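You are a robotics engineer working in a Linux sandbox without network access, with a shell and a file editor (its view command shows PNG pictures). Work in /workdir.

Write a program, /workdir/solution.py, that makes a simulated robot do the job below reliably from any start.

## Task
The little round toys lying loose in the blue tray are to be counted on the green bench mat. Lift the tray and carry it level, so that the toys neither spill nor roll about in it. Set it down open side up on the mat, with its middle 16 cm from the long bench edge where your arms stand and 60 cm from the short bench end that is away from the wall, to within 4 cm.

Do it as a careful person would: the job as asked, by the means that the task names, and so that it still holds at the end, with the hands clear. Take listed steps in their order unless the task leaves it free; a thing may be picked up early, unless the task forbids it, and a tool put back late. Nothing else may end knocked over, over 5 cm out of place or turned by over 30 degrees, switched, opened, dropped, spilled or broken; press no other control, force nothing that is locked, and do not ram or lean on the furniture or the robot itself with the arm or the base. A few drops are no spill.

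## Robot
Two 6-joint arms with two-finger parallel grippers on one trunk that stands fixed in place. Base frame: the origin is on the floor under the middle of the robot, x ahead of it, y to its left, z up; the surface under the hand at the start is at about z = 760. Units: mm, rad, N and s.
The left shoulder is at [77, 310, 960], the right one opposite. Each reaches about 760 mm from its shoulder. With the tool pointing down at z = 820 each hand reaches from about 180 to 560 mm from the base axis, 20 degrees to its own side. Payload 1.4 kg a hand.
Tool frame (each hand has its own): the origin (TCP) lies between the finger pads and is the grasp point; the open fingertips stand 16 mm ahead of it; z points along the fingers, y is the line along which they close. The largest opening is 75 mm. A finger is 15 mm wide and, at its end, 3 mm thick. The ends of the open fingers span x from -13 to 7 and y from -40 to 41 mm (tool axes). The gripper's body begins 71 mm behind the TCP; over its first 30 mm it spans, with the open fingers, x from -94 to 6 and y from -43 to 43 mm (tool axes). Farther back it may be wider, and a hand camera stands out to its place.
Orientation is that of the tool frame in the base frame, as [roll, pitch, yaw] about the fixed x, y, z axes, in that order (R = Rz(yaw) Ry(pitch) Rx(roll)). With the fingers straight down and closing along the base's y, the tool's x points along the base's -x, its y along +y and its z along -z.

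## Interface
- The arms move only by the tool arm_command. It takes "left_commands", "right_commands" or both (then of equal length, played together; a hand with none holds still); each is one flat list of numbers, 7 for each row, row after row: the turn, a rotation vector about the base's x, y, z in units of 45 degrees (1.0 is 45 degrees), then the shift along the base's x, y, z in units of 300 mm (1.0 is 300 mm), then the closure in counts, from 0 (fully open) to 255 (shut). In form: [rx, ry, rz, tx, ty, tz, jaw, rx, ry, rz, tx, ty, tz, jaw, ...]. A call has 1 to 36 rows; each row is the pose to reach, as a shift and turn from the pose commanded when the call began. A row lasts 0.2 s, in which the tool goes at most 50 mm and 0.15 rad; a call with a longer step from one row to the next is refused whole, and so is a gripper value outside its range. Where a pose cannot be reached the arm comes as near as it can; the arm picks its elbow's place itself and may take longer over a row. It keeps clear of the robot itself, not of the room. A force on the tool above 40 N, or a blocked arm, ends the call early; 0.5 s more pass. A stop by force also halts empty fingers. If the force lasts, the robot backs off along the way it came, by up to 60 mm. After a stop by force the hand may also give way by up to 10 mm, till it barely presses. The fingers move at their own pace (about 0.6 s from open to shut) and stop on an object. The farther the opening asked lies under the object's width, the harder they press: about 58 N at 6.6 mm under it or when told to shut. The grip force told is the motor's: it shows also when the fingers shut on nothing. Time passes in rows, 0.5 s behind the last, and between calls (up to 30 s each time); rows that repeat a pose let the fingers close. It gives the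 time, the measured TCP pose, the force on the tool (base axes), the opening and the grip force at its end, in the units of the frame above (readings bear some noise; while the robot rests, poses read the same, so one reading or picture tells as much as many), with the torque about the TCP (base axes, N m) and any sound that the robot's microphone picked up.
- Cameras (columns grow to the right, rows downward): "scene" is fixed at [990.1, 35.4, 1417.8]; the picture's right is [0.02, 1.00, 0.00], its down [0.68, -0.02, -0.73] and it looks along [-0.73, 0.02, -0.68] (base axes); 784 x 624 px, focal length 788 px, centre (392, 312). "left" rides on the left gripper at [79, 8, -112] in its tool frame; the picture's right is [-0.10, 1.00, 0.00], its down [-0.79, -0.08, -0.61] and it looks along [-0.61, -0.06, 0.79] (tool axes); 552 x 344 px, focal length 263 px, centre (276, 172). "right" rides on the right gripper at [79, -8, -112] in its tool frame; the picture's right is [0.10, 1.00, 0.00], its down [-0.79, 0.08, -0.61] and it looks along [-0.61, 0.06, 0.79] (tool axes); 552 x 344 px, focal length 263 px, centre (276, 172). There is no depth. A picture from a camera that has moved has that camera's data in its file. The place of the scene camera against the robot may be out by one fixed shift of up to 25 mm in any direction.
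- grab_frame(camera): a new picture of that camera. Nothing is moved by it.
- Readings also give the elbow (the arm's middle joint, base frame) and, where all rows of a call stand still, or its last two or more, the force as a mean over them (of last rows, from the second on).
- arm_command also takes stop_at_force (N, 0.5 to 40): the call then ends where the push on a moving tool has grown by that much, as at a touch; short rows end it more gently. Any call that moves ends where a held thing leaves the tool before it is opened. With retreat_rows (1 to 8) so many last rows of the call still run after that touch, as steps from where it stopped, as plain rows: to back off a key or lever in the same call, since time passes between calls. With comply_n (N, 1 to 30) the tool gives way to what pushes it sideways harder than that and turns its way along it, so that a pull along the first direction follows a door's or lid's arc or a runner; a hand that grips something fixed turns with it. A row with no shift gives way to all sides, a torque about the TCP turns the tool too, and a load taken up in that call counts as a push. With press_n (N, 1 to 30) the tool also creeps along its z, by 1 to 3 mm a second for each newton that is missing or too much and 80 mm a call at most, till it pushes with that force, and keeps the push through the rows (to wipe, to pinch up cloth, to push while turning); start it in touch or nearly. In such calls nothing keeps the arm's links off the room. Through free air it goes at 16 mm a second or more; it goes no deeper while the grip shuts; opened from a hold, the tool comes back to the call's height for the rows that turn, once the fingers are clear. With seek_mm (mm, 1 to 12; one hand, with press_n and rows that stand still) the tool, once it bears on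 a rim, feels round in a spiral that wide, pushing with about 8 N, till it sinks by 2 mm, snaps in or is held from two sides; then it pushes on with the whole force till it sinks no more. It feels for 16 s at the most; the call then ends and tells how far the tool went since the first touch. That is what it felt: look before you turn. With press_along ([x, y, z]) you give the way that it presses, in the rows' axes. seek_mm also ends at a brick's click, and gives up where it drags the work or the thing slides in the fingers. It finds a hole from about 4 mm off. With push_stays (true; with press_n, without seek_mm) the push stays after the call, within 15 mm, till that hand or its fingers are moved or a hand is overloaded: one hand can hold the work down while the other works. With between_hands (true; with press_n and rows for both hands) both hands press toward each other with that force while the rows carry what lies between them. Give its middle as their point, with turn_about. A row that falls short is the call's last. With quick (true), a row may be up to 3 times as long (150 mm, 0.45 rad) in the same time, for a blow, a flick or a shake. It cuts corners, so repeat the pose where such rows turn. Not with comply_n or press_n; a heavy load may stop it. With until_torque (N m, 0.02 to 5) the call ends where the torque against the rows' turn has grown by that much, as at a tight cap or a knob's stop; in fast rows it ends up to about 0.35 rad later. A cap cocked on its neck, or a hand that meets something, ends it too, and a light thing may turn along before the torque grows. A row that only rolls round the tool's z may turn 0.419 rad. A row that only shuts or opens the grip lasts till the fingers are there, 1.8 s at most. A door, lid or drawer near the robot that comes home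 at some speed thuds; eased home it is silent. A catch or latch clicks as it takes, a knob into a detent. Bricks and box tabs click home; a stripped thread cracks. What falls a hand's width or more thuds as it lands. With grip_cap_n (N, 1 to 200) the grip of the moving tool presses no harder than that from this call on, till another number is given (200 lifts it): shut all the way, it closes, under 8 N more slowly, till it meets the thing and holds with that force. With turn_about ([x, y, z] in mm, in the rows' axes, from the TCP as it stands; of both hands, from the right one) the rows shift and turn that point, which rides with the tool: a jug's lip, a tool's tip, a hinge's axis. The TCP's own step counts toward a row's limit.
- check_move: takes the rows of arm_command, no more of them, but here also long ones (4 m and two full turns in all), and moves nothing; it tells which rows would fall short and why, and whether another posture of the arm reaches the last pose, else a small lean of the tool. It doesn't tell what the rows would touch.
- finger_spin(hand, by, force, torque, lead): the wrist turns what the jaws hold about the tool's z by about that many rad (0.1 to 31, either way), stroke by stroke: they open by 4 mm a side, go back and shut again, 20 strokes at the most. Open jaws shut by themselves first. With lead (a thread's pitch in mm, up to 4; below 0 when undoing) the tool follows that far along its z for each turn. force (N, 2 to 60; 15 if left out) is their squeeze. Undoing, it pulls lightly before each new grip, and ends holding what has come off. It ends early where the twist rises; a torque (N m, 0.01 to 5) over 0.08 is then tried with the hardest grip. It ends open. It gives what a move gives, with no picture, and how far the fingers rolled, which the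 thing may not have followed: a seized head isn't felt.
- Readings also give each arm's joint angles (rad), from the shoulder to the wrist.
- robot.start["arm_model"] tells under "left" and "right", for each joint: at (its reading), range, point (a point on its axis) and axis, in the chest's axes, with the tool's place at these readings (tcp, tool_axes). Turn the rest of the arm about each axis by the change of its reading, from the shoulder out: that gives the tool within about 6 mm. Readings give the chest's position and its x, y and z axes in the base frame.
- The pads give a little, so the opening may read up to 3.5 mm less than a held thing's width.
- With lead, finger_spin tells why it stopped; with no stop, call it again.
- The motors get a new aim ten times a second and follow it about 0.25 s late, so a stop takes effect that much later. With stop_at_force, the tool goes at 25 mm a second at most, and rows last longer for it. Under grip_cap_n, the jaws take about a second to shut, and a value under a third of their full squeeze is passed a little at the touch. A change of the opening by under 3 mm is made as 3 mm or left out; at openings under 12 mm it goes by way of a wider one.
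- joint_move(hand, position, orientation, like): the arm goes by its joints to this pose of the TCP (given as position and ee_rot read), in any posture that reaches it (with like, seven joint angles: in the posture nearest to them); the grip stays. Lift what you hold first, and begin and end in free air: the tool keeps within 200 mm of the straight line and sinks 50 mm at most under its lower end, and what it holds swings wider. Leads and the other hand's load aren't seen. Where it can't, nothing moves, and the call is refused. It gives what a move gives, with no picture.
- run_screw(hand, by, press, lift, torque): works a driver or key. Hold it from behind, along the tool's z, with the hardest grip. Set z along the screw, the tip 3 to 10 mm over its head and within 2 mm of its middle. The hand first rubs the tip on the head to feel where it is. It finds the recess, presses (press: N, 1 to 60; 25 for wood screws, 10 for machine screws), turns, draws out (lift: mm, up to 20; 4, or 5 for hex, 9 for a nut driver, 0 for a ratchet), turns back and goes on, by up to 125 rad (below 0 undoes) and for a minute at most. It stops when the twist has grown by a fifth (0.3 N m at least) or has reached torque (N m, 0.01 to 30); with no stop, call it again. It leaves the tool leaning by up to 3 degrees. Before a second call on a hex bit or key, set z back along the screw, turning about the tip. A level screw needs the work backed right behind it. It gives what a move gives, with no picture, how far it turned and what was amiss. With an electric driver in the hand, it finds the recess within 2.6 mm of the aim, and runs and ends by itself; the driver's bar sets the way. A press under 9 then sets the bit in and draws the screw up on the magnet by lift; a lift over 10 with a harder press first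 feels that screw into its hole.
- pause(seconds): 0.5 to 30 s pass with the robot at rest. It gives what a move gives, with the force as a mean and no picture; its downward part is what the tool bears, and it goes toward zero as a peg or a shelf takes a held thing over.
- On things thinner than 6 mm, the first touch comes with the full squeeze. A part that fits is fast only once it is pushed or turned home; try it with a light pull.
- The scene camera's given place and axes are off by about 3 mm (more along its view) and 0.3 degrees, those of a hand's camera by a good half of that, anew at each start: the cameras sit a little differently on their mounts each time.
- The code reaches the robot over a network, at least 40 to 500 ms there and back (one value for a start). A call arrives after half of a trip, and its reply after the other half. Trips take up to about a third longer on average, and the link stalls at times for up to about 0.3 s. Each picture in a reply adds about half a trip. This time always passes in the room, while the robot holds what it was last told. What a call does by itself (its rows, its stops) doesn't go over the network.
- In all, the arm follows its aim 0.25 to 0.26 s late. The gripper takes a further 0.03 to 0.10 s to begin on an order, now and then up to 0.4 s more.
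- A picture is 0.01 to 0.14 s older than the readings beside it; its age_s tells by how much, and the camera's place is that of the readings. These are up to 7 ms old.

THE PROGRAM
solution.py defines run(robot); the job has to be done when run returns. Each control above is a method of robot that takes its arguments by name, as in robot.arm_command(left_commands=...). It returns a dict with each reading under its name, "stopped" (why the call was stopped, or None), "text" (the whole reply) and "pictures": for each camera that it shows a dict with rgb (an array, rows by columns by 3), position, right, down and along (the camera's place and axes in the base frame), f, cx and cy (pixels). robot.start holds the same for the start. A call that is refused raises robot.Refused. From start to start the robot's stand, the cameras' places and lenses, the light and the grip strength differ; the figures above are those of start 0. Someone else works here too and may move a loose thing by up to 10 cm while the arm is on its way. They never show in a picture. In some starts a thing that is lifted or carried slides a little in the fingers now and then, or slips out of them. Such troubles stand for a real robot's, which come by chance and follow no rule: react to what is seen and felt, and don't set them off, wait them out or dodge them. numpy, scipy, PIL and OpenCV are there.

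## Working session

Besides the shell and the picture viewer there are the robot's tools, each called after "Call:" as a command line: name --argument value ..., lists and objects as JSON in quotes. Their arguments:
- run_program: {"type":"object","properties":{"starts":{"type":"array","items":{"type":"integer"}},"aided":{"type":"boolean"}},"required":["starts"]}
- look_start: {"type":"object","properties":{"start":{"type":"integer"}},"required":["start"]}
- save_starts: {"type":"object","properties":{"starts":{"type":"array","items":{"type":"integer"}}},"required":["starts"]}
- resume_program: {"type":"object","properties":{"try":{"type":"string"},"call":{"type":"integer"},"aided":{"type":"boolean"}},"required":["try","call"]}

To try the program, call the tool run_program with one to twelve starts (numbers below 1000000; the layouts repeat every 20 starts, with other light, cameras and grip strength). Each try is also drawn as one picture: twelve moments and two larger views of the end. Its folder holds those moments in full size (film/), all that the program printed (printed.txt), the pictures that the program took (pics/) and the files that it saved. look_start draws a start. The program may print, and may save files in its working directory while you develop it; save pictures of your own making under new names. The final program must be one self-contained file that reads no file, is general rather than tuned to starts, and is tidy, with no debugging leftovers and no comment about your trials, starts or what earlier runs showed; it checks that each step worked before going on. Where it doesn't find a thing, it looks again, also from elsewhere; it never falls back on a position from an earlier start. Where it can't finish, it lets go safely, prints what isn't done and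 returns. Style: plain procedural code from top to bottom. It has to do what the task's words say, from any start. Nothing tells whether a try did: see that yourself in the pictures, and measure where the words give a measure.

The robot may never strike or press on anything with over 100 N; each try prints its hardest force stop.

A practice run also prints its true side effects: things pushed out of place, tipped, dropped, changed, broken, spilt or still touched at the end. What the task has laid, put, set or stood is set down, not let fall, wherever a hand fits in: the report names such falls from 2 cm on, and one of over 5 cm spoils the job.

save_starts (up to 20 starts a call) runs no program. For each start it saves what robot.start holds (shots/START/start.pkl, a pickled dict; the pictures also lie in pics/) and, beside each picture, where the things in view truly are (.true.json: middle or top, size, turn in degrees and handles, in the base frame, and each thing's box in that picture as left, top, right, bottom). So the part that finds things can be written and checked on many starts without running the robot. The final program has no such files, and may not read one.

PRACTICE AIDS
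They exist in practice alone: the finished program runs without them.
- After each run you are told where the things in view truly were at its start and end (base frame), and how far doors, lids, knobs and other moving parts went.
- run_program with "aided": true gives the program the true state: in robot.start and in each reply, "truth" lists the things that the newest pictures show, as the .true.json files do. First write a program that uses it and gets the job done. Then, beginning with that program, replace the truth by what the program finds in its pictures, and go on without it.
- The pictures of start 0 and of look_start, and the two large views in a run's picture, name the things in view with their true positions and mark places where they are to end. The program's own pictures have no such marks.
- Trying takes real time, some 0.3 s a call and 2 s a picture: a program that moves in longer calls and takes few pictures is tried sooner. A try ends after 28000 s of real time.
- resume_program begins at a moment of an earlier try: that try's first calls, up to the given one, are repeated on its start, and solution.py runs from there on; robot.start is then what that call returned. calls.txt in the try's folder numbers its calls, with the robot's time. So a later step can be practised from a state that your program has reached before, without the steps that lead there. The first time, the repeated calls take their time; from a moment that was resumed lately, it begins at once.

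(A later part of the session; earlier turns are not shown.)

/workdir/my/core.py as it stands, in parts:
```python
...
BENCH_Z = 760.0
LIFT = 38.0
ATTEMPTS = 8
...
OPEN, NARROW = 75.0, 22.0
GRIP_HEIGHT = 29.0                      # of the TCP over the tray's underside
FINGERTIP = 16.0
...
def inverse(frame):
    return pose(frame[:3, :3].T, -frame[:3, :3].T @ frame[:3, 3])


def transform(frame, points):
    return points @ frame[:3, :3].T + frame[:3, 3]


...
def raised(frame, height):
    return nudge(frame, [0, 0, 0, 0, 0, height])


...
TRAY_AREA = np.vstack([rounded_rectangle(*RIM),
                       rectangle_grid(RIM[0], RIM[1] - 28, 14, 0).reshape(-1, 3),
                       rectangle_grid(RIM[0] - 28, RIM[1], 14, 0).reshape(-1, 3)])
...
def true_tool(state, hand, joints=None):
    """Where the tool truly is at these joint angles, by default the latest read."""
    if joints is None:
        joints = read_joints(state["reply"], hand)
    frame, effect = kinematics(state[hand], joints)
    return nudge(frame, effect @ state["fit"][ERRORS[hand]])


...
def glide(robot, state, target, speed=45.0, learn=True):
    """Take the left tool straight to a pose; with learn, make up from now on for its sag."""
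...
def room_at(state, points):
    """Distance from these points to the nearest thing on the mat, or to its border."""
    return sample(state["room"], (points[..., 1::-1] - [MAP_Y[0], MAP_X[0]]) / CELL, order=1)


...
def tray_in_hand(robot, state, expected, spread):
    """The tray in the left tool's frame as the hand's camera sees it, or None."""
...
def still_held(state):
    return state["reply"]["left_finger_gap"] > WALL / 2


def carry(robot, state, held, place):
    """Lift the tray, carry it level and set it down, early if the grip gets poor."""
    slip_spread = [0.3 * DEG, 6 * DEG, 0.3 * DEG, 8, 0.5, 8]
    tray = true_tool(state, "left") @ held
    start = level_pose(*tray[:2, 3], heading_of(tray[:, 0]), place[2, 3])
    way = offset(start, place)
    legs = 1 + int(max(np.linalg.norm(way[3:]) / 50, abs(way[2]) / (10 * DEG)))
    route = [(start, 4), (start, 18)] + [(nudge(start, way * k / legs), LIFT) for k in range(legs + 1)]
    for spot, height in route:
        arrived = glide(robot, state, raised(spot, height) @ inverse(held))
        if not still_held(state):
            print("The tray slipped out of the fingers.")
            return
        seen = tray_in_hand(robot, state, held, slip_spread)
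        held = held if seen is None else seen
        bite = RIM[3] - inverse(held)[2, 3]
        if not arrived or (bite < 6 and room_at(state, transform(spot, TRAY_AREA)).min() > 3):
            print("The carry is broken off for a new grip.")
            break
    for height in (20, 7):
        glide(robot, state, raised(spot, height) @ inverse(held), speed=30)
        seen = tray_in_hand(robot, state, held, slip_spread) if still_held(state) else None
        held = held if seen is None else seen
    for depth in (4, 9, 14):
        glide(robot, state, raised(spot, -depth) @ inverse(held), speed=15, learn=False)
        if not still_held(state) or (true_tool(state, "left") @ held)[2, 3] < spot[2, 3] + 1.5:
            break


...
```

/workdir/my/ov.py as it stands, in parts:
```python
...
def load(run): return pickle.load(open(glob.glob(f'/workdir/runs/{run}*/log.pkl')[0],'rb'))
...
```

```bash
cd /workdir && python3 - <<'EOF'
import pickle,cv2,numpy as np
L=pickle.load(open('runs/008_start3/log.pkl','rb'))
ims=[]
for i in (39,43,49,75,77,81,113,115,117):
    im=L[i][2]['pictures']['left']['rgb'][...,::-1].copy();cv2.putText(im,str(i),(5,25),0,0.9,(0,255,255),2);ims.append(im)
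cv2.imwrite('my/v.png',np.vstack([np.hstack(ims[k:k+3]) for k in (0,3,6)]))
for t in L[115][2]['truth']: print(t)
EOF
```

```text
{'name': 'parts tray', 'centre': [469.0, -58.0, 787.0], 'size': [170.0, 240.0, 50.0], 'yaw': -47.0, 'tilt': 1, 'foot_top_z': [760.0, 814.0]}
{'name': 'bench', 'top': [594.0, -311.0, 760.0], 'size': [1260.0, 820.0], 'yaw': -135.0}
{'name': 'toy blob', 'centre': [498.0, -76.0, 780.0], 'size': [32.0, 32.0, 26.0], 'yaw': -148.0, 'tilt': 95, 'foot_top_z': [760.0, 801.0]}
{'name': 'toy blob', 'centre': [491.0, -110.0, 778.0], 'size': [32.0, 32.0, 26.0], 'yaw': -138.0, 'tilt': 1, 'foot_top_z': [764.0, 791.0]}
{'name': 'light pen plug', 'centre': [344.0, -343.0, 767.0], 'size': [34.0, 14.0, 44.0], 'yaw': -45.0, 'tilt': 90, 'foot_top_z': [760.0, 774.0]}
{'name': 'light pen', 'centre': [305.0, -439.0, 767.0], 'size': [130.0, 14.0, 14.0], 'yaw': -135.0, 'tilt': 0, 'foot_top_z': [760.0, 774.0]}
{'name': 'power meter', 'centre': [695.0, -183.0, 809.0], 'size': [127.0, 60.0, 59.0], 'yaw': -123.0, 'tilt': 0, 'foot_top_z': [780.0, 839.0]}
{'name': 'television plug', 'centre': [675.0, -214.0, 857.0], 'size': [37.0, 37.0, 66.0], 'yaw': -123.0, 'tilt': 0, 'foot_top_z': [824.0, 890.0]}
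{'name': 'power adapter', 'centre': [743.0, -102.0, 811.0], 'size': [48.0, 64.0, 62.0], 'yaw': -123.0, 'tilt': 0, 'foot_top_z': [780.0, 842.0]}
{'name': 'television mains cord', 'centre': [400.0, -501.0, 791.0], 'corners': [[286.0, -885.0, 859.0], [675.0, -214.0, 890.0], [472.0, -254.0, 763.0], [176.0, -754.0, 763.0]], 'top_z': 915.0}
{'name': 'meter reset key', 'centre': [715.0, -188.0, 840.0], 'moves': 'slides', 'axis': [0.0, 0.0, -1.0], 'now': -0.0, 'shut_open': [0.0, 1.0]}
{'name': 'meter mode key', 'centre': [728.0, -168.0, 840.0], 'moves': 'slides', 'axis': [0.0, 0.0, -1.0], 'now': -0.0, 'shut_open': [0.0, 1.0]}
{'name': 'power board', 'centre': [756.0, -90.0, 777.0], 'size': [360.0, 62.0, 34.0], 'yaw': -123.0, 'tilt': 0, 'foot_top_z': [760.0, 794.0]}
{'name': 'light pen cord', 'centre': [171.0, -535.0, 763.0], 'corners': [[80.0, -668.0, 762.0], [329.0, -358.0, 767.0], [329.0, -358.0, 767.0], [47.0, -639.0, 762.0]], 'top_z': 767.0}
{'name': 'television remote one key', 'centre': [342.0, -561.0, 779.0], 'moves': 'slides', 'axis': [0.0, 0.0, -1.0], 'now': -0.0, 'shut_open': [0.0, 1.0]}
{'name': 'television remote source key', 'centre': [373.0, -563.0, 779.0], 'moves': 'slides', 'axis': [0.0, 0.0, -1.0], 'now': -0.0, 'shut_open': [0.0, 1.0]}
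```

View /workdir/my/v.png

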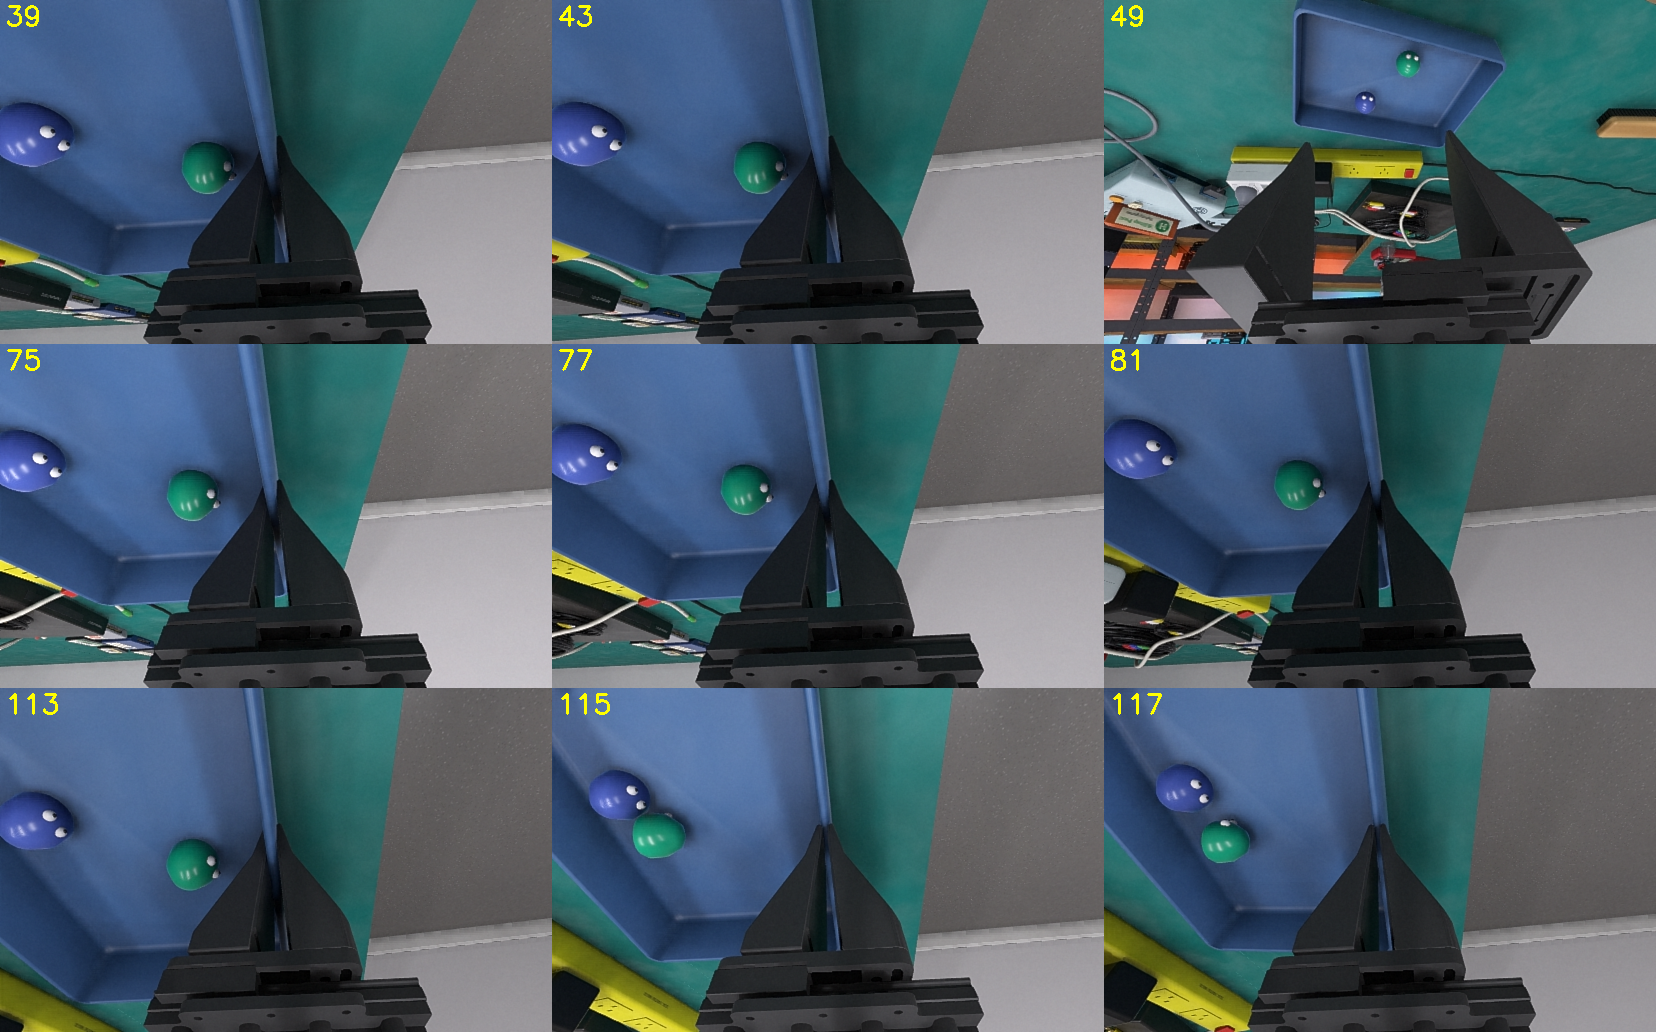

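```bash
cd /workdir && python3 - <<'EOF'
s=open('my/core.py').read()
def rep(a,b):
    global s
    assert s.count(a)==1,a
    s=s.replace(a,b)
rep("GRIP_HEIGHT = 29.0 ","GRIP_HEIGHT = 25.0 ")
rep("LIFT = 38.0","LIFT = 35.0")
rep("""        if not arrived or (bite < 6 and room_at(state, transform(spot, TRAY_AREA)).min() > 3):
            print("The carry is broken off for a new grip.")
            break
    for height in (20, 7):
        glide(robot, state, raised(spot, height) @ inverse(held), speed=30)
        seen = tray_in_hand(robot, state, held, slip_spread) if still_held(state) else None
        held = held if seen is None else seen
""","""        if not arrived or bite < 0 or (bite < 8 and room_at(state, transform(spot, TRAY_AREA)).min() > 3):
            print("The carry is broken off for a new grip.")
            break
    for height in (20, 7):
        if still_held(state) and (true_tool(state, "left") @ held)[2, 3] > spot[2, 3] + height:
            glide(robot, state, raised(spot, height) @ inverse(held), speed=30)
            seen = tray_in_hand(robot, state, held, slip_spread) if still_held(state) else None
            held = held if seen is None else seen
""")
rep("for depth in (4, 9, 14):","for depth in (3, 7):")
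rep("[2, 3] < spot[2, 3] + 1.5:","[2, 3] < spot[2, 3] + 3:")
open('my/core.py','w').write(s)
EOF
cat my/core.py my/dbg.py > solution.py
cat > my/summ.py <<'EOF'
import pickle,glob,sys,numpy as np,re
GO={636:(361,-163),601:(325.5,-127.5),566:(290,-92)}
for d in sorted(glob.glob(f'/workdir/runs/{sys.argv[1]}_*'),key=lambda d:int(d.split('start')[-1])):
    try: L=pickle.load(open(d+'/log.pkl','rb'))
    except Exception as e: print(d,e);continue
    T=[];rel=[]
    for i,(k,a,r) in enumerate(L):
        if k=='arm': continue
        tr=[t for t in r.get('truth') or [] if 'tray' in t['name']];toys=[t for t in r.get('truth') or [] if 'toy' in t['name']]
        if tr:
            t=tr[0];T.append((i,*t['centre'],t['yaw'],t['tilt'],t['foot_top_z'][0]))
            if len(toys)==2:
                c,s=np.cos(np.radians(t['yaw'])),np.sin(np.radians(t['yaw']))
                rel.append((i,np.array([[[c,s],[-s,c]]@(np.array(b['centre'][:2])-t['centre'][:2]) for b in toys]),max(b['tilt'] for b in toys)))
    if not T: continue
    T=np.array(T);g=GO[min(GO,key=lambda x:abs(x-T[0,1]))]
    def dd(a,b): return min(np.linalg.norm(a-b,axis=1).max(),np.linalg.norm(a-b[::-1],axis=1).max())
    ev=[(b[0],round(dd(a[1],b[1])),b[2]) for a,b in zip(rel,rel[1:]) if dd(a[1],b[1])>3]
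    txt=open(d+'/dbg.txt').read()
    mv=[(int(b[0]),(b[1:3]-a[1:3]).tolist(),b[4]-a[4]) for a,b in zip(T,T[1:]) if np.linalg.norm(b[1:3]-a[1:3])>10 and a[6]<761 and b[6]<761]
    sl=[(int(m[0]),float(m[1])) for m in re.findall(r'(\d+)   inhand \(array\(\[[^]]*\]\), array\(\[[^,]*,[^,]*,([^]]*)\]',txt) if abs(float(m[1]))>3.5]
    print(d.split('/')[-1],'calls',len(L),'err',round(np.linalg.norm(T[-1,1:3]-g)),'yaw',T[-1,4],'maxtilt',T[:,5].max(),'maxlift',T[:,6].max()-760,'plans',txt.count('plan cpu'),'out',[int(i) for i,(k,a,r) in enumerate(L) if k=='arm' and r['stopped']],'slides',sl,'toymoves',ev,'moved',mv,'None',txt.count('inhand None'))
EOF
python3 my/summ.py 008
```

```text
008_start1 calls 74 err 15 yaw -85.0 maxtilt 2.0 maxlift 36.0 plans 1 out [] slides [] toymoves [] moved [] None 0
008_start2 calls 74 err 7 yaw -48.0 maxtilt 2.0 maxlift 37.0 plans 1 out [] slides [] toymoves [] moved [] None 0
008_start3 calls 166 err 15 yaw -46.0 maxtilt 6.0 maxlift 35.0 plans 4 out [44] slides [(77, 5.0), (115, 32.4), (117, 7.6)] toymoves [(49, 10, 0), (115, 63, 95), (117, 15, 90), (125, 14, 96), (149, 4, 95), (151, 7, 95), (153, 7, 95), (165, 7, 96)] moved [] None 0
```

Call:
run_program --starts '[3,4,5,6,7,8,9,10,11,12]' --aided true

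```text
start 3: the program ran to its end; ended at 106 s after 72 calls; force stops 0; side effects: none; picture: runs/009_start3/film.png
truly, at the start (base frame, mm): parts tray middle [636.0, 99.0, 785.0], turned -45.0 degrees; bench top [594.0, -311.0, 760.0], turned -135.0 degrees; light pen plug middle [344.0, -343.0, 767.0], turned -45.0 degrees; toy blob middle [622.0, 141.0, 777.0], turned -135.0 degrees; light pen middle [305.0, -439.0, 767.0], turned -135.0 degrees; toy blob middle [651.0, 57.0, 777.0], turned -135.0 degrees; television mains cord middle [400.0, -501.0, 791.0]; television plug middle [675.0, -214.0, 857.0], turned -123.0 degrees; phono plug middle [489.0, -460.0, 765.0], turned 74.0 degrees
truly, at the end (base frame, mm): parts tray middle [373.0, -153.0, 785.0], turned -48.0 degrees; bench top [594.0, -311.0, 760.0], turned -135.0 degrees; toy blob middle [361.0, -110.0, 777.0], turned -138.0 degrees; toy blob middle [385.0, -196.0, 777.0], turned -138.0 degrees; light pen plug middle [344.0, -343.0, 767.0], turned -45.0 degrees; light pen middle [305.0, -439.0, 767.0], turned -135.0 degrees; television mains cord middle [400.0, -501.0, 791.0]; light pen cord middle [171.0, -535.0, 763.0]; television remote one key middle [342.0, -561.0, 779.0], slid to -0.0 (shut 0.0, open 1.0); television remote source key middle [373.0, -563.0, 779.0], slid to -0.0 (shut 0.0, open 1.0); phono plug middle [489.0, -460.0, 765.0], turned 74.0 degrees; television remote six key middle [360.0, -589.0, 779.0], slid to -0.0 (shut 0.0, open 1.0); television remote middle [329.0, -612.0, 769.0], turned -31.0 degrees; console reset button middle [579.0, -473.0, 831.0], slid to -0.0 (shut 0.0, open 3.0); television plug middle [675.0, -214.0, 857.0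], turned -123.0 degrees; television remote right key middle [327.0, -643.0, 779.0], slid to -0.0 (shut 0.0, open 1.0)
truly, parts that move: meter reset key slides from 0 (shut) to 1 (open) mm: -0 at the start, -0 to -0 on the way, -0 at the end; meter mode key slides from 0 (shut) to 1 (open) mm: -0 at the start, -0 to -0 on the way, -0 at the end; television remote one key slides from 0 (shut) to 1 (open) mm: -0 at the start, -0 to -0 on the way, -0 at the end; television remote source key slides from 0 (shut) to 1 (open) mm: -0 at the start, -0 to -0 on the way, -0 at the end; television remote six key slides from 0 (shut) to 1 (open) mm: -0 at the start, -0 to -0 on the way, -0 at the end; television remote right key slides from 0 (shut) to 1 (open) mm: -0 at the start, -0 to -0 on the way, -0 at the end; television remote louder key slides from 0 (shut) to 1 (open) mm: -0 at the start, -0 to -0 on the way, -0 at the end; console reset button slides from 0 (shut) to 3 (open) mm: -0 at the start, -0 to -0 on the way, -0 at the end
Done: the tray stands 2 mm from its place and the hands are clear.

start 4: the program ran to its end; ended at 130 s after 71 calls; force stops 0; side effects: none; picture: runs/009_start4/film.png
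truly, at the start (base frame, mm): parts tray middle [566.0, 170.0, 785.0], turned -45.0 degrees; bench top [523.0, -240.0, 760.0], turned -135.0 degrees; light pen plug middle [274.0, -272.0, 767.0], turned -45.0 degrees; television plug middle [605.0, -143.0, 857.0], turned -123.0 degrees; light pen middle [234.0, -368.0, 767.0], turned -135.0 degrees; phono plug middle [418.0, -389.0, 765.0], turned 74.0 degrees; television mains cord middle [329.0, -430.0, 791.0]; power meter middle [624.0, -112.0, 809.0], turned -123.0 degrees; meter reset key middle [644.0, -118.0, 840.0], slid to -0.0 (shut 0.0, open 1.0); console reset button middle [508.0, -402.0, 831.0], slid to -0.0 (shut 0.0, open 3.0); toy blob middle [552.0, 212.0, 777.0], turned -135.0 degrees; meter mode key middle [657.0, -98.0, 840.0], slid to -0.0 (shut 0.0, open 1.0); console power switch middle [540.0, -403.0, 832.0], slid to 12.0 (shut 0.0, open 12.0); toy blob middle [580.0, 127.0, 777.0], turned -135.0 degrees; gamepad plug middle [627.0, -296.0, 791.0], turned 179.0 degrees; power adapter middle [673.0, -31.0, 811.0], turned -123.0 degrees
truly, at the end (base frame, mm): parts tray middle [306.0, -87.0, 785.0], turned -85.0 degrees; bench top [523.0, -240.0, 760.0], turned -135.0 degrees; toy blob middle [323.0, -45.0, 777.0], turned -175.0 degrees; toy blob middle [290.0, -128.0, 777.0], turned -175.0 degrees; light pen plug middle [274.0, -272.0, 767.0], turned -45.0 degrees; light pen middle [234.0, -368.0, 767.0], turned -135.0 degrees; television mains cord middle [329.0, -430.0, 791.0]; phono plug middle [418.0, -389.0, 765.0], turned 74.0 degrees; light pen cord middle [100.0, -464.0, 763.0]; console reset button middle [508.0, -402.0, 831.0], slid to -0.0 (shut 0.0, open 3.0); television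 remote middle [258.0, -541.0, 769.0], turned -31.0 degrees; console power switch middle [540.0, -403.0, 832.0], slid to 12.0 (shut 0.0, open 12.0); black lead middle [406.0, -500.0, 762.0]; television plug middle [605.0, -143.0, 857.0], turned -123.0 degrees; power meter middle [624.0, -112.0, 809.0], turned -123.0 degrees; game cartridge middle [580.0, -441.0, 828.0], turned 179.0 degrees
truly, parts that move: meter reset key slides from 0 (shut) to 1 (open) mm: -0 at the start, -0 to -0 on the way, -0 at the end; console reset button slides from 0 (shut) to 3 (open) mm: -0 at the start, -0 to -0 on the way, -0 at the end; meter mode key slides from 0 (shut) to 1 (open) mm: -0 at the start, -0 to -0 on the way, -0 at the end; console power switch slides from 0 (shut) to 12 (open) mm: 12 at the start, 12 to 12 on the way, 12 at the end; power board switch turns from -12 (shut) to 12 (open) degrees: 12 at the start, 12 to 12 on the way, 12 at the end; television up key slides from 0 (shut) to 2 (open) mm: -0 at the start, -0 to -0 on the way, -0 at the end; television remote aspect key slides from 0 (shut) to 1 (open) mm: -0 at the start, -0 to -0 on the way, -0 at the end; television remote seven key slides from 0 (shut) to 1 (open) mm: -0 at the start, -0 to -0 on the way, -0 at the end
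Done: the tray stands 18 mm from its place and the hands are clear.

start 5: the program ran to its end; ended at 102 s after 71 calls; force stops 0; side effects: none; picture: runs/009_start5/film.png
truly, at the start (base frame, mm): parts tray middle [601.0, 134.0, 785.0], turned -45.0 degrees; bench top [559.0, -276.0, 760.0], turned -135.0 degrees; light pen plug middle [309.0, -308.0, 767.0], turned -45.0 degrees; light pen middle [270.0, -404.0, 767.0], turned -135.0 degrees; television plug middle [640.0, -178.0, 857.0], turned -123.0 degrees; television mains cord middle [364.0, -466.0, 791.0]; phono plug middle [453.0, -425.0, 765.0], turned 74.0 degrees; power meter middle [660.0, -148.0, 809.0], turned -123.0 degrees; meter reset key middle [680.0, -153.0, 840.0], slid to -0.0 (shut 0.0, open 1.0); console reset button middle [544.0, -437.0, 831.0], slid to -0.0 (shut 0.0, open 3.0); meter mode key middle [693.0, -133.0, 840.0], slid to -0.0 (shut 0.0, open 1.0); console power switch middle [576.0, -438.0, 832.0], slid to 12.0 (shut 0.0, open 12.0); toy blob middle [615.0, 92.0, 777.0], turned -135.0 degrees; power adapter middle [708.0, -66.0, 811.0], turned -123.0 degrees; light pen cord middle [136.0, -499.0, 763.0]
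truly, at the end (base frame, mm): parts tray middle [326.0, -134.0, 785.0], turned -73.0 degrees; bench top [559.0, -276.0, 760.0], turned -135.0 degrees; toy blob middle [333.0, -90.0, 777.0], turned -163.0 degrees; toy blob middle [319.0, -179.0, 777.0], turned -163.0 degrees; light pen plug middle [309.0, -308.0, 767.0], turned -45.0 degrees; light pen middle [270.0, -404.0, 767.0], turned -135.0 degrees; television mains cord middle [364.0, -466.0, 791.0]; light pen cord middle [136.0, -499.0, 763.0]; phono plug middle [453.0, -425.0, 765.0], turned 74.0 degrees; console reset button middle [544.0, -437.0, 831.0], slid to -0.0 (shut 0.0, open 3.0); television remote middle [294.0, -576.0, 769.0], turned -31.0 degrees; console power switch middle [576.0, -438.0, 832.0], slid to 12.0 (shut 0.0, open 12.0); black lead middle [441.0, -536.0, 762.0]; television plug middle [640.0, -178.0, 857.0], turned -123.0 degrees
truly, parts that move: meter reset key slides from 0 (shut) to 1 (open) mm: -0 at the start, -0 to -0 on the way, -0 at the end; console reset button slides from 0 (shut) to 3 (open) mm: -0 at the start, -0 to -0 on the way, -0 at the end; meter mode key slides from 0 (shut) to 1 (open) mm: -0 at the start, -0 to -0 on the way, -0 at the end; console power switch slides from 0 (shut) to 12 (open) mm: 12 at the start, 12 to 12 on the way, 12 at the end; television remote seven key slides from 0 (shut) to 1 (open) mm: -0 at the start, -0 to -0 on the way, -0 at the end; television remote aspect key slides from 0 (shut) to 1 (open) mm: -0 at the start, -0 to -0 on the way, -0 at the end; television remote four key slides from 0 (shut) to 1 (open) mm: -0 at the start, -0 to -0 on the way, -0 at the end; television remote left key slides from 0 (shut) to 1 (open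) mm: -0 at the start, -0 to -0 on the way, -0 at the end
Done: the tray stands 11 mm from its place and the hands are clear.

start 6: the program ran to its end; ended at 110 s after 72 calls; force stops 0; side effects: none; picture: runs/009_start6/film.png
truly, at the start (base frame, mm): parts tray middle [636.0, 99.0, 785.0], turned -45.0 degrees; bench top [594.0, -311.0, 760.0], turned -135.0 degrees; light pen plug middle [344.0, -343.0, 767.0], turned -45.0 degrees; light pen middle [305.0, -439.0, 767.0], turned -135.0 degrees; toy blob middle [622.0, 141.0, 777.0], turned -135.0 degrees; toy blob middle [651.0, 57.0, 777.0], turned -135.0 degrees; television mains cord middle [400.0, -501.0, 791.0]; television plug middle [675.0, -214.0, 857.0], turned -123.0 degrees; phono plug middle [489.0, -460.0, 765.0], turned 74.0 degrees; power meter middle [695.0, -183.0, 809.0], turned -123.0 degrees
truly, at the end (base frame, mm): parts tray middle [367.0, -160.0, 785.0], turned -49.0 degrees; bench top [594.0, -311.0, 760.0], turned -135.0 degrees; toy blob middle [355.0, -118.0, 777.0], turned -139.0 degrees; toy blob middle [378.0, -204.0, 777.0], turned -139.0 degrees; light pen plug middle [344.0, -343.0, 767.0], turned -45.0 degrees; light pen middle [305.0, -439.0, 767.0], turned -135.0 degrees; television mains cord middle [400.0, -501.0, 791.0]; light pen cord middle [171.0, -535.0, 763.0]; phono plug middle [489.0, -460.0, 765.0], turned 74.0 degrees; console reset button middle [579.0, -473.0, 831.0], slid to -0.0 (shut 0.0, open 3.0); television plug middle [675.0, -214.0, 857.0], turned -123.0 degrees; console power switch middle [611.0, -473.0, 832.0], slid to 12.0 (shut 0.0, open 12.0); black lead middle [477.0, -571.0, 762.0]
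truly, parts that move: meter reset key slides from 0 (shut) to 1 (open) mm: -0 at the start, -0 to -0 on the way, -0 at the end; meter mode key slides from 0 (shut) to 1 (open) mm: -0 at the start, -0 to -0 on the way, -0 at the end; television remote seven key slides from 0 (shut) to 1 (open) mm: -0 at the start, -0 to -0 on the way, -0 at the end; television remote four key slides from 0 (shut) to 1 (open) mm: -0 at the start, -0 to -0 on the way, -0 at the end; television remote aspect key slides from 0 (shut) to 1 (open) mm: -0 at the start, -0 to -0 on the way, -0 at the end; television remote left key slides from 0 (shut) to 1 (open) mm: -0 at the start, -0 to -0 on the way, -0 at the end; television remote quieter key slides from 0 (shut) to 1 (open) mm: -0 at the start, -0 to -0 on the way, -0 at the end; television volume up key slides from 0 (shut) to 2 (open) mm: -0 at the start, -0 to -0 on the way, -0 at the end
Done: the tray stands 4 mm from its place and the hands are clear.

start 7: the program ran to its end; ended at 240 s after 136 calls; force stops 0; side effects: none; picture: runs/009_start7/film.png
truly, at the start (base frame, mm): parts tray middle [566.0, 170.0, 785.0], turned -45.0 degrees; bench top [523.0, -240.0, 760.0], turned -135.0 degrees; light pen plug middle [274.0, -272.0, 767.0], turned -45.0 degrees; television plug middle [605.0, -143.0, 857.0], turned -123.0 degrees; light pen middle [234.0, -368.0, 767.0], turned -135.0 degrees; power meter middle [624.0, -113.0, 809.0], turned -123.0 degrees; meter reset key middle [644.0, -118.0, 840.0], slid to -0.0 (shut 0.0, open 1.0); phono plug middle [418.0, -389.0, 765.0], turned 74.0 degrees; television mains cord middle [329.0, -431.0, 791.0]; meter mode key middle [657.0, -98.0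, 840.0], slid to -0.0 (shut 0.0, open 1.0); console reset button middle [508.0, -402.0, 831.0], slid to -0.0 (shut 0.0, open 3.0); console power switch middle [540.0, -403.0, 832.0], slid to 12.0 (shut 0.0, open 12.0); power adapter middle [673.0, -31.0, 811.0], turned -123.0 degrees; gamepad plug middle [627.0, -296.0, 791.0], turned 179.0 degrees; toy blob middle [580.0, 127.0, 777.0], turned -135.0 degrees; power board middle [685.0, -19.0, 777.0], turned -123.0 degrees
truly, at the end (base frame, mm): parts tray middle [566.0, 170.0, 785.0], turned -45.0 degrees; bench top [523.0, -240.0, 760.0], turned -135.0 degrees; toy blob middle [552.0, 212.0, 777.0], turned -135.0 degrees; toy blob middle [580.0, 127.0, 777.0], turned -135.0 degrees; light pen plug middle [274.0, -272.0, 767.0], turned -45.0 degrees; television mains cord middle [329.0, -431.0, 791.0]; light pen cord middle [100.0, -464.0, 763.0]; console reset button middle [508.0, -402.0, 831.0], slid to -0.0 (shut 0.0, open 3.0); power adapter middle [673.0, -31.0, 811.0], turned -123.0 degrees; television remote middle [258.0, -541.0, 769.0], turned -31.0 degrees; power board switch middle [770.0, 112.0, 796.0], turned to 12.0 degrees (shut -12.0, open 12.0); console power switch middle [540.0, -403.0, 832.0], slid to 12.0 (shut 0.0, open 12.0); power board middle [685.0, -19.0, 777.0], turned -123.0 degrees; television remote right key middle [257.0, -573.0, 779.0], slid to -0.0 (shut 0.0, open 1.0); black lead middle [406.0, -500.0, 762.0]; television remote down key middle [235.0, -579.0, 779.0], slid to -0.0 (shut 0.0, open 1.0)
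truly, parts that move: meter reset key slides from 0 (shut) to 1 (open) mm: -0 at the start, -0 to -0 on the way, -0 at the end; meter mode key slides from 0 (shut) to 1 (open) mm: -0 at the start, -0 to -0 on the way, -0 at the end; console reset button slides from 0 (shut) to 3 (open) mm: -0 at the start, -0 to -0 on the way, -0 at the end; console power switch slides from 0 (shut) to 12 (open) mm: 12 at the start, 12 to 12 on the way, 12 at the end; television up key slides from 0 (shut) to 2 (open) mm: -0 at the start, -0 to -0 on the way, -0 at the end; television remote aspect key slides from 0 (shut) to 1 (open) mm: -0 at the start, -0 to -0 on the way, -0 at the end; television remote left key slides from 0 (shut) to 1 (open) mm: -0 at the start, -0 to -0 on the way, -0 at the end; television remote quieter key slides from 0 (shut) to 1 (open) mm: -0 at the start, -0 to -0 on the way, -0 at the end
Not done: the tray has not been set down at its place, because the tray is still 379 mm from its place.

start 8: the program ran to its end; ended at 115 s after 72 calls; force stops 0; side effects: none; picture: runs/009_start8/film.png
truly, at the start (base frame, mm): parts tray middle [601.0, 134.0, 785.0], turned -45.0 degrees; bench top [559.0, -276.0, 760.0], turned -135.0 degrees; light pen plug middle [309.0, -308.0, 767.0], turned -45.0 degrees; toy blob middle [587.0, 177.0, 777.0], turned -135.0 degrees; television plug middle [640.0, -179.0, 857.0], turned -123.0 degrees; light pen middle [269.0, -404.0, 767.0], turned -135.0 degrees; toy blob middle [615.0, 92.0, 777.0], turned -135.0 degrees; power meter middle [660.0, -148.0, 809.0], turned -123.0 degrees; television mains cord middle [364.0, -466.0, 791.0]; phono plug middle [453.0, -425.0, 765.0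], turned 74.0 degrees; console reset button middle [544.0, -437.0, 831.0], slid to -0.0 (shut 0.0, open 3.0); power adapter middle [708.0, -67.0, 811.0], turned -123.0 degrees; console power switch middle [576.0, -438.0, 832.0], slid to 12.0 (shut 0.0, open 12.0)
truly, at the end (base frame, mm): parts tray middle [330.0, -126.0, 785.0], turned -48.0 degrees; bench top [559.0, -276.0, 760.0], turned -135.0 degrees; toy blob middle [318.0, -83.0, 777.0], turned -138.0 degrees; toy blob middle [341.0, -170.0, 777.0], turned -138.0 degrees; light pen plug middle [309.0, -308.0, 767.0], turned -45.0 degrees; light pen middle [269.0, -404.0, 767.0], turned -135.0 degrees; television mains cord middle [364.0, -466.0, 791.0]; light pen cord middle [136.0, -499.0, 763.0]; phono plug middle [453.0, -425.0, 765.0], turned 74.0 degrees; console reset button middle [544.0, -437.0, 831.0], slid to -0.0 (shut 0.0, open 3.0); console power switch middle [576.0, -438.0, 832.0], slid to 12.0 (shut 0.0, open 12.0); black lead middle [441.0, -536.0, 762.0]; television plug middle [640.0, -179.0, 857.0], turned -123.0 degrees
truly, parts that move: console reset button slides from 0 (shut) to 3 (open) mm: -0 at the start, -0 to -0 on the way, -0 at the end; console power switch slides from 0 (shut) to 12 (open) mm: 12 at the start, 12 to 12 on the way, 12 at the end; meter reset key slides from 0 (shut) to 1 (open) mm: -0 at the start, -0 to -0 on the way, -0 at the end; meter mode key slides from 0 (shut) to 1 (open) mm: -0 at the start, -0 to -0 on the way, -0 at the end; television down key slides from 0 (shut) to 2 (open) mm: -0 at the start, -0 to -0 on the way, -0 at the end; television remote aspect key slides from 0 (shut) to 1 (open) mm: -0 at the start, -0 to -0 on the way, -0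 at the end; television remote seven key slides from 0 (shut) to 1 (open) mm: -0 at the start, -0 to -0 on the way, -0 at the end; television remote left key slides from 0 (shut) to 1 (open) mm: -0 at the start, -0 to -0 on the way, -0 at the end
Done: the tray stands 1 mm from its place and the hands are clear.

start 9: the program ran to its end; ended at 119 s after 72 calls; force stops 0; side effects: none; picture: runs/009_start9/film.png
truly, at the start (base frame, mm): parts tray middle [566.0, 170.0, 785.0], turned -45.0 degrees; light pen plug middle [274.0, -272.0, 767.0], turned -45.0 degrees; light pen middle [234.0, -368.0, 767.0], turned -135.0 degrees; power meter middle [624.0, -113.0, 809.0], turned -123.0 degrees; television mains cord middle [329.0, -431.0, 791.0]; phono plug middle [418.0, -389.0, 765.0], turned 74.0 degrees; meter mode key middle [657.0, -98.0, 840.0], slid to -0.0 (shut 0.0, open 1.0); toy blob middle [580.0, 127.0, 777.0], turned -135.0 degrees; console reset button middle [508.0, -402.0, 831.0], slid to -0.0 (shut 0.0, open 3.0); power adapter middle [673.0, -31.0, 811.0], turned -123.0 degrees; toy blob middle [552.0, 212.0, 777.0], turned -135.0 degrees; console power switch middle [540.0, -403.0, 832.0], slid to 12.0 (shut 0.0, open 12.0)
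truly, at the end (base frame, mm): parts tray middle [297.0, -87.0, 785.0], turned -85.0 degrees; bench top [523.0, -240.0, 760.0], turned -135.0 degrees; toy blob middle [313.0, -45.0, 777.0], turned -175.0 degrees; toy blob middle [281.0, -129.0, 777.0], turned -175.0 degrees; light pen plug middle [274.0, -272.0, 767.0], turned -45.0 degrees; light pen middle [234.0, -368.0, 767.0], turned -135.0 degrees; television mains cord middle [329.0, -431.0, 791.0]; phono plug middle [418.0, -389.0, 765.0], turned 74.0 degrees; light pen cord middle [100.0, -464.0, 763.0]; console reset button middle [508.0, -402.0, 831.0], slid to -0.0 (shut 0.0, open 3.0); console power switch middle [540.0, -403.0, 832.0], slid to 12.0 (shut 0.0, open 12.0); black lead middle [406.0, -500.0, 762.0]; television plug middle [605.0, -143.0, 857.0], turned -123.0 degrees; game cartridge middle [580.0, -441.0, 828.0], turned 179.0 degrees
truly, parts that move: meter mode key slides from 0 (shut) to 1 (open) mm: -0 at the start, -0 to -0 on the way, -0 at the end; console reset button slides from 0 (shut) to 3 (open) mm: -0 at the start, -0 to -0 on the way, -0 at the end; console power switch slides from 0 (shut) to 12 (open) mm: 12 at the start, 12 to 12 on the way, 12 at the end; meter reset key slides from 0 (shut) to 1 (open) mm: -0 at the start, -0 to -0 on the way, -0 at the end; power board switch turns from -12 (shut) to 12 (open) degrees: 12 at the start, 12 to 12 on the way, 12 at the end; television remote seven key slides from 0 (shut) to 1 (open) mm: -0 at the start, -0 to -0 on the way, -0 at the end; television remote aspect key slides from 0 (shut) to 1 (open) mm: -0 at the start, -0 to -0 on the way, -0 at the end; television remote left key slides from 0 (shut) to 1 (open) mm: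 -0 at the start, -0 to -0 on the way, -0 at the end
Done: the tray stands 25 mm from its place and the hands are clear.

start 10: the program ran to its end; ended at 111 s after 72 calls; force stops 0; side effects: none; picture: runs/009_start10/film.png
truly, at the start (base frame, mm): parts tray middle [601.0, 134.0, 785.0], turned -45.0 degrees; bench top [559.0, -276.0, 760.0], turned -135.0 degrees; light pen plug middle [309.0, -308.0, 767.0], turned -45.0 degrees; television plug middle [640.0, -178.0, 857.0], turned -123.0 degrees; light pen middle [270.0, -404.0, 767.0], turned -135.0 degrees; power meter middle [660.0, -148.0, 809.0], turned -123.0 degrees; meter reset key middle [680.0, -153.0, 840.0], slid to -0.0 (shut 0.0, open 1.0); phono plug middle [453.0, -425.0, 765.0], turned 74.0 degrees; television mains cord middle [364.0, -466.0, 791.0]; meter mode key middle [693.0, -133.0, 840.0], slid to -0.0 (shut 0.0, open 1.0); toy blob middle [615.0, 92.0, 777.0], turned -135.0 degrees; console reset button middle [544.0, -437.0, 831.0], slid to -0.0 (shut 0.0, open 3.0); power adapter middle [708.0, -66.0, 811.0], turned -123.0 degrees; console power switch middle [576.0, -438.0, 832.0], slid to 12.0 (shut 0.0, open 12.0); toy blob middle [587.0, 177.0, 777.0], turned -135.0 degrees; gamepad plug middle [663.0, -331.0, 791.0], turned 179.0 degrees
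truly, at the end (base frame, mm): parts tray middle [326.0, -134.0, 785.0], turned -53.0 degrees; bench top [559.0, -276.0, 760.0], turned -135.0 degrees; toy blob middle [318.0, -90.0, 777.0], turned -143.0 degrees; toy blob middle [335.0, -178.0, 777.0], turned -143.0 degrees; light pen plug middle [309.0, -308.0, 767.0], turned -45.0 degrees; light pen middle [270.0, -404.0, 767.0], turned -135.0 degrees; television mains cord middle [364.0, -466.0, 791.0]; television remote power key middle [316.0, -514.0, 779.0], slid to -0.0 (shut 0.0, open 1.0); television remote one key middle [306.0, -526.0, 779.0], slid to -0.0 (shut 0.0, open 1.0); light pen cord middle [136.0, -499.0, 763.0]; television remote four key middle [299.0, -538.0, 779.0], slid to -0.0 (shut 0.0, open 1.0); television remote two key middle [319.0, -533.0, 779.0], slid to -0.0 (shut 0.0, open 1.0); television remote source key middle [338.0, -527.0, 779.0], slid to -0.0 (shut 0.0, open 1.0); phono plug middle [453.0, -425.0, 765.0], turned 74.0 degrees; television remote seven key middle [292.0, -550.0, 779.0], slid to -0.0 (shut 0.0, open 1.0); television remote five key middle [312.0, -545.0, 779.0], slid to -0.0 (shut 0.0, open 1.0)
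truly, parts that move: meter reset key slides from 0 (shut) to 1 (open) mm: -0 at the start, -0 to -0 on the way, -0 at the end; meter mode key slides from 0 (shut) to 1 (open) mm: -0 at the start, -0 to -0 on the way, -0 at the end; console reset button slides from 0 (shut) to 3 (open) mm: -0 at the start, -0 to -0 on the way, -0 at the end; console power switch slides from 0 (shut) to 12 (open) mm: 12 at the start, 12 to 12 on the way, 12 at the end; television remote seven key slides from 0 (shut) to 1 (open) mm: -0 at the start, -0 to -0 on the way, -0 at the end; television remote aspect key slides from 0 (shut) to 1 (open) mm: -0 at the start, -0 to -0 on the way, -0 at the end; television remote four key slides from 0 (shut) to 1 (open) mm: -0 at the start, -0 to -0 on the way, -0 at the end; television remote left key slides from 0 (shut) to 1 (open) mm: -0 at the start, -0 to -0 on the way, -0 at the end
Done: the tray stands 3 mm from its place and the hands are clear.

start 11: the program ran to its end; ended at 121 s after 72 calls; force stops 0; side effects: none; picture: runs/009_start11/film.png
truly, at the start (base frame, mm): parts tray middle [566.0, 170.0, 785.0], turned -45.0 degrees; bench top [523.0, -240.0, 760.0], turned -135.0 degrees; light pen plug middle [274.0, -272.0, 767.0], turned -45.0 degrees; television plug middle [605.0, -143.0, 857.0], turned -123.0 degrees; light pen middle [234.0, -368.0, 767.0], turned -135.0 degrees; power meter middle [624.0, -112.0, 809.0], turned -123.0 degrees; meter reset key middle [644.0, -118.0, 840.0], slid to -0.0 (shut 0.0, open 1.0); phono plug middle [418.0, -389.0, 765.0], turned 74.0 degrees; television mains cord middle [329.0, -430.0, 791.0]; meter mode key middle [657.0, -98.0, 840.0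], slid to -0.0 (shut 0.0, open 1.0); console reset button middle [508.0, -402.0, 831.0], slid to -0.0 (shut 0.0, open 3.0); console power switch middle [540.0, -403.0, 832.0], slid to 12.0 (shut 0.0, open 12.0); power adapter middle [673.0, -31.0, 811.0], turned -123.0 degrees; toy blob middle [580.0, 127.0, 777.0], turned -135.0 degrees; gamepad plug middle [627.0, -296.0, 791.0], turned 179.0 degrees; toy blob middle [552.0, 212.0, 777.0], turned -135.0 degrees
truly, at the end (base frame, mm): parts tray middle [323.0, -78.0, 785.0], turned -41.0 degrees; bench top [523.0, -240.0, 760.0], turned -135.0 degrees; toy blob middle [306.0, -37.0, 777.0], turned -131.0 degrees; toy blob middle [340.0, -120.0, 777.0], turned -131.0 degrees; light pen plug middle [274.0, -272.0, 767.0], turned -45.0 degrees; light pen middle [234.0, -368.0, 767.0], turned -135.0 degrees; television mains cord middle [329.0, -430.0, 791.0]; phono plug middle [418.0, -389.0, 765.0], turned 74.0 degrees; light pen cord middle [100.0, -464.0, 763.0]; console reset button middle [508.0, -402.0, 831.0], slid to -0.0 (shut 0.0, open 3.0); television remote middle [258.0, -541.0, 769.0], turned -31.0 degrees; console power switch middle [540.0, -403.0, 832.0], slid to 12.0 (shut 0.0, open 12.0); black lead middle [406.0, -500.0, 762.0]; television plug middle [605.0, -143.0, 857.0], turned -123.0 degrees; power meter middle [624.0, -112.0, 809.0], turned -123.0 degrees; game cartridge middle [580.0, -441.0, 828.0], turned 179.0 degrees
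truly, parts that move: meter reset key slides from 0 (shut) to 1 (open) mm: -0 at the start, -0 to -0 on the way, -0 at the end; meter mode key slides from 0 (shut) to 1 (open) mm: -0 at the start, -0 to -0 on the way, -0 at the end; console reset button slides from 0 (shut) to 3 (open) mm: -0 at the start, -0 to -0 on the way, -0 at the end; console power switch slides from 0 (shut) to 12 (open) mm: 12 at the start, 12 to 12 on the way, 12 at the end; television down key slides from 0 (shut) to 2 (open) mm: -0 at the start, -0 to -0 on the way, -0 at the end; television up key slides from 0 (shut) to 2 (open) mm: -0 at the start, -0 to -0 on the way, -0 at the end; television remote left key slides from 0 (shut) to 1 (open) mm: -0 at the start, -0 to -0 on the way, -0 at the end; television remote quieter key slides from 0 (shut) to 1 (open) mm: -0 at the start, -0 to -0 on the way, -0 at the end
Done: the tray stands 13 mm from its place and the hands are clear.

start 12: the program ran to its end; ended at 161 s after 103 calls; force stops 0; side effects: none; picture: runs/009_start12/film.png
truly, at the start (base frame, mm): parts tray middle [601.0, 134.0, 785.0], turned -45.0 degrees; bench top [559.0, -276.0, 760.0], turned -135.0 degrees; light pen plug middle [309.0, -308.0, 767.0], turned -45.0 degrees; toy blob middle [587.0, 177.0, 777.0], turned -135.0 degrees; light pen middle [269.0, -404.0, 767.0], turned -135.0 degrees; television plug middle [640.0, -179.0, 857.0], turned -123.0 degrees; toy blob middle [615.0, 92.0, 777.0], turned -135.0 degrees; power meter middle [660.0, -148.0, 809.0], turned -123.0 degrees; television mains cord middle [364.0, -466.0, 791.0]; phono plug middle [453.0, -425.0, 765.0], turned 74.0 degrees; meter reset key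 middle [680.0, -153.0, 840.0], slid to -0.0 (shut 0.0, open 1.0); meter mode key middle [693.0, -133.0, 840.0], slid to -0.0 (shut 0.0, open 1.0); console reset button middle [544.0, -437.0, 831.0], slid to -0.0 (shut 0.0, open 3.0); console power switch middle [576.0, -438.0, 832.0], slid to 12.0 (shut 0.0, open 12.0); television remote power key middle [316.0, -514.0, 779.0], slid to -0.0 (shut 0.0, open 1.0)
truly, at the end (base frame, mm): parts tray middle [325.0, -128.0, 785.0], turned -49.0 degrees; bench top [559.0, -276.0, 760.0], turned -135.0 degrees; toy blob middle [313.0, -85.0, 777.0], turned -139.0 degrees; toy blob middle [337.0, -171.0, 777.0], turned -139.0 degrees; light pen plug middle [309.0, -308.0, 767.0], turned -45.0 degrees; light pen middle [269.0, -404.0, 767.0], turned -135.0 degrees; television mains cord middle [364.0, -466.0, 791.0]; television remote power key middle [316.0, -514.0, 779.0], slid to -0.0 (shut 0.0, open 1.0); television remote one key middle [306.0, -526.0, 779.0], slid to -0.0 (shut 0.0, open 1.0); light pen cord middle [136.0, -499.0, 763.0]; television remote four key middle [299.0, -538.0, 779.0], slid to -0.0 (shut 0.0, open 1.0); television remote two key middle [319.0, -533.0, 779.0], slid to -0.0 (shut 0.0, open 1.0); television remote source key middle [338.0, -527.0, 779.0], slid to -0.0 (shut 0.0, open 1.0); phono plug middle [453.0, -425.0, 765.0], turned 74.0 degrees; television remote seven key middle [292.0, -550.0, 779.0], slid to -0.0 (shut 0.0, open 1.0); television remote five key middle [312.0, -545.0, 779.0], slid to -0.0 (shut 0.0, open 1.0)
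truly, parts that move: meter reset key slides from 0 (shut) to 1 (open) mm: -0 at the start, -0 to -0 on the way, -0 at the end; meter mode key slides from 0 (shut) to 1 (open) mm: -0 at the start, -0 to -0 on the way, -0 at the end; console reset button slides from 0 (shut) to 3 (open) mm: -0 at the start, -0 to -0 on the way, -0 at the end; console power switch slides from 0 (shut) to 12 (open) mm: 12 at the start, 12 to 12 on the way, 12 at the end; television remote power key slides from 0 (shut) to 1 (open) mm: -0 at the start, -0 to -0 on the way, -0 at the end; television remote one key slides from 0 (shut) to 1 (open) mm: -0 at the start, -0 to -0 on the way, -0 at the end; television remote source key slides from 0 (shut) to 1 (open) mm: -0 at the start, -0 to -0 on the way, -0 at the end; television remote two key slides from 0 (shut) to 1 (open) mm: -0 at the start, -0 to -0 on the way, -0 at the end
The carry is broken off for a new grip.
Done: the tray stands 1 mm from its place and the hands are clear.
```

```bash
cd /workdir && python3 my/summ.py 009
```

```text
009_start3 calls 73 err 16 yaw -48.0 maxtilt 2.0 maxlift 34.0 plans 1 out [] slides [(59, 3.8)] toymoves [] moved [] None 0
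009_start4 calls 72 err 17 yaw -85.0 maxtilt 2.0 maxlift 35.0 plans 1 out [] slides [] toymoves [] moved [] None 0
009_start5 calls 72 err 7 yaw -73.0 maxtilt 2.0 maxlift 33.0 plans 1 out [] slides [] toymoves [] moved [] None 0
009_start6 calls 73 err 7 yaw -49.0 maxtilt 2.0 maxlift 43.0 plans 1 out [] slides [] toymoves [] moved [] None 0
009_start7 calls 137 err 381 yaw -45.0 maxtilt 0.0 maxlift 0.0 plans 8 out [] slides [] toymoves [] moved [] None 0
009_start8 calls 73 err 5 yaw -48.0 maxtilt 2.0 maxlift 34.0 plans 1 out [] slides [] toymoves [] moved [] None 0
009_start9 calls 73 err 9 yaw -85.0 maxtilt 3.0 maxlift 33.0 plans 1 out [] slides [(47, 4.3), (57, 7.6)] toymoves [] moved [] None 0
009_start10 calls 73 err 7 yaw -53.0 maxtilt 2.0 maxlift 33.0 plans 1 out [] slides [] toymoves [] moved [] None 0
009_start11 calls 73 err 36 yaw -41.0 maxtilt 2.0 maxlift 33.0 plans 1 out [] slides [] toymoves [] moved [] None 0
009_start12 calls 104 err 1 yaw -49.0 maxtilt 2.0 maxlift 34.0 plans 2 out [] slides [(47, 32.0)] toymoves [] moved [] None 0
```

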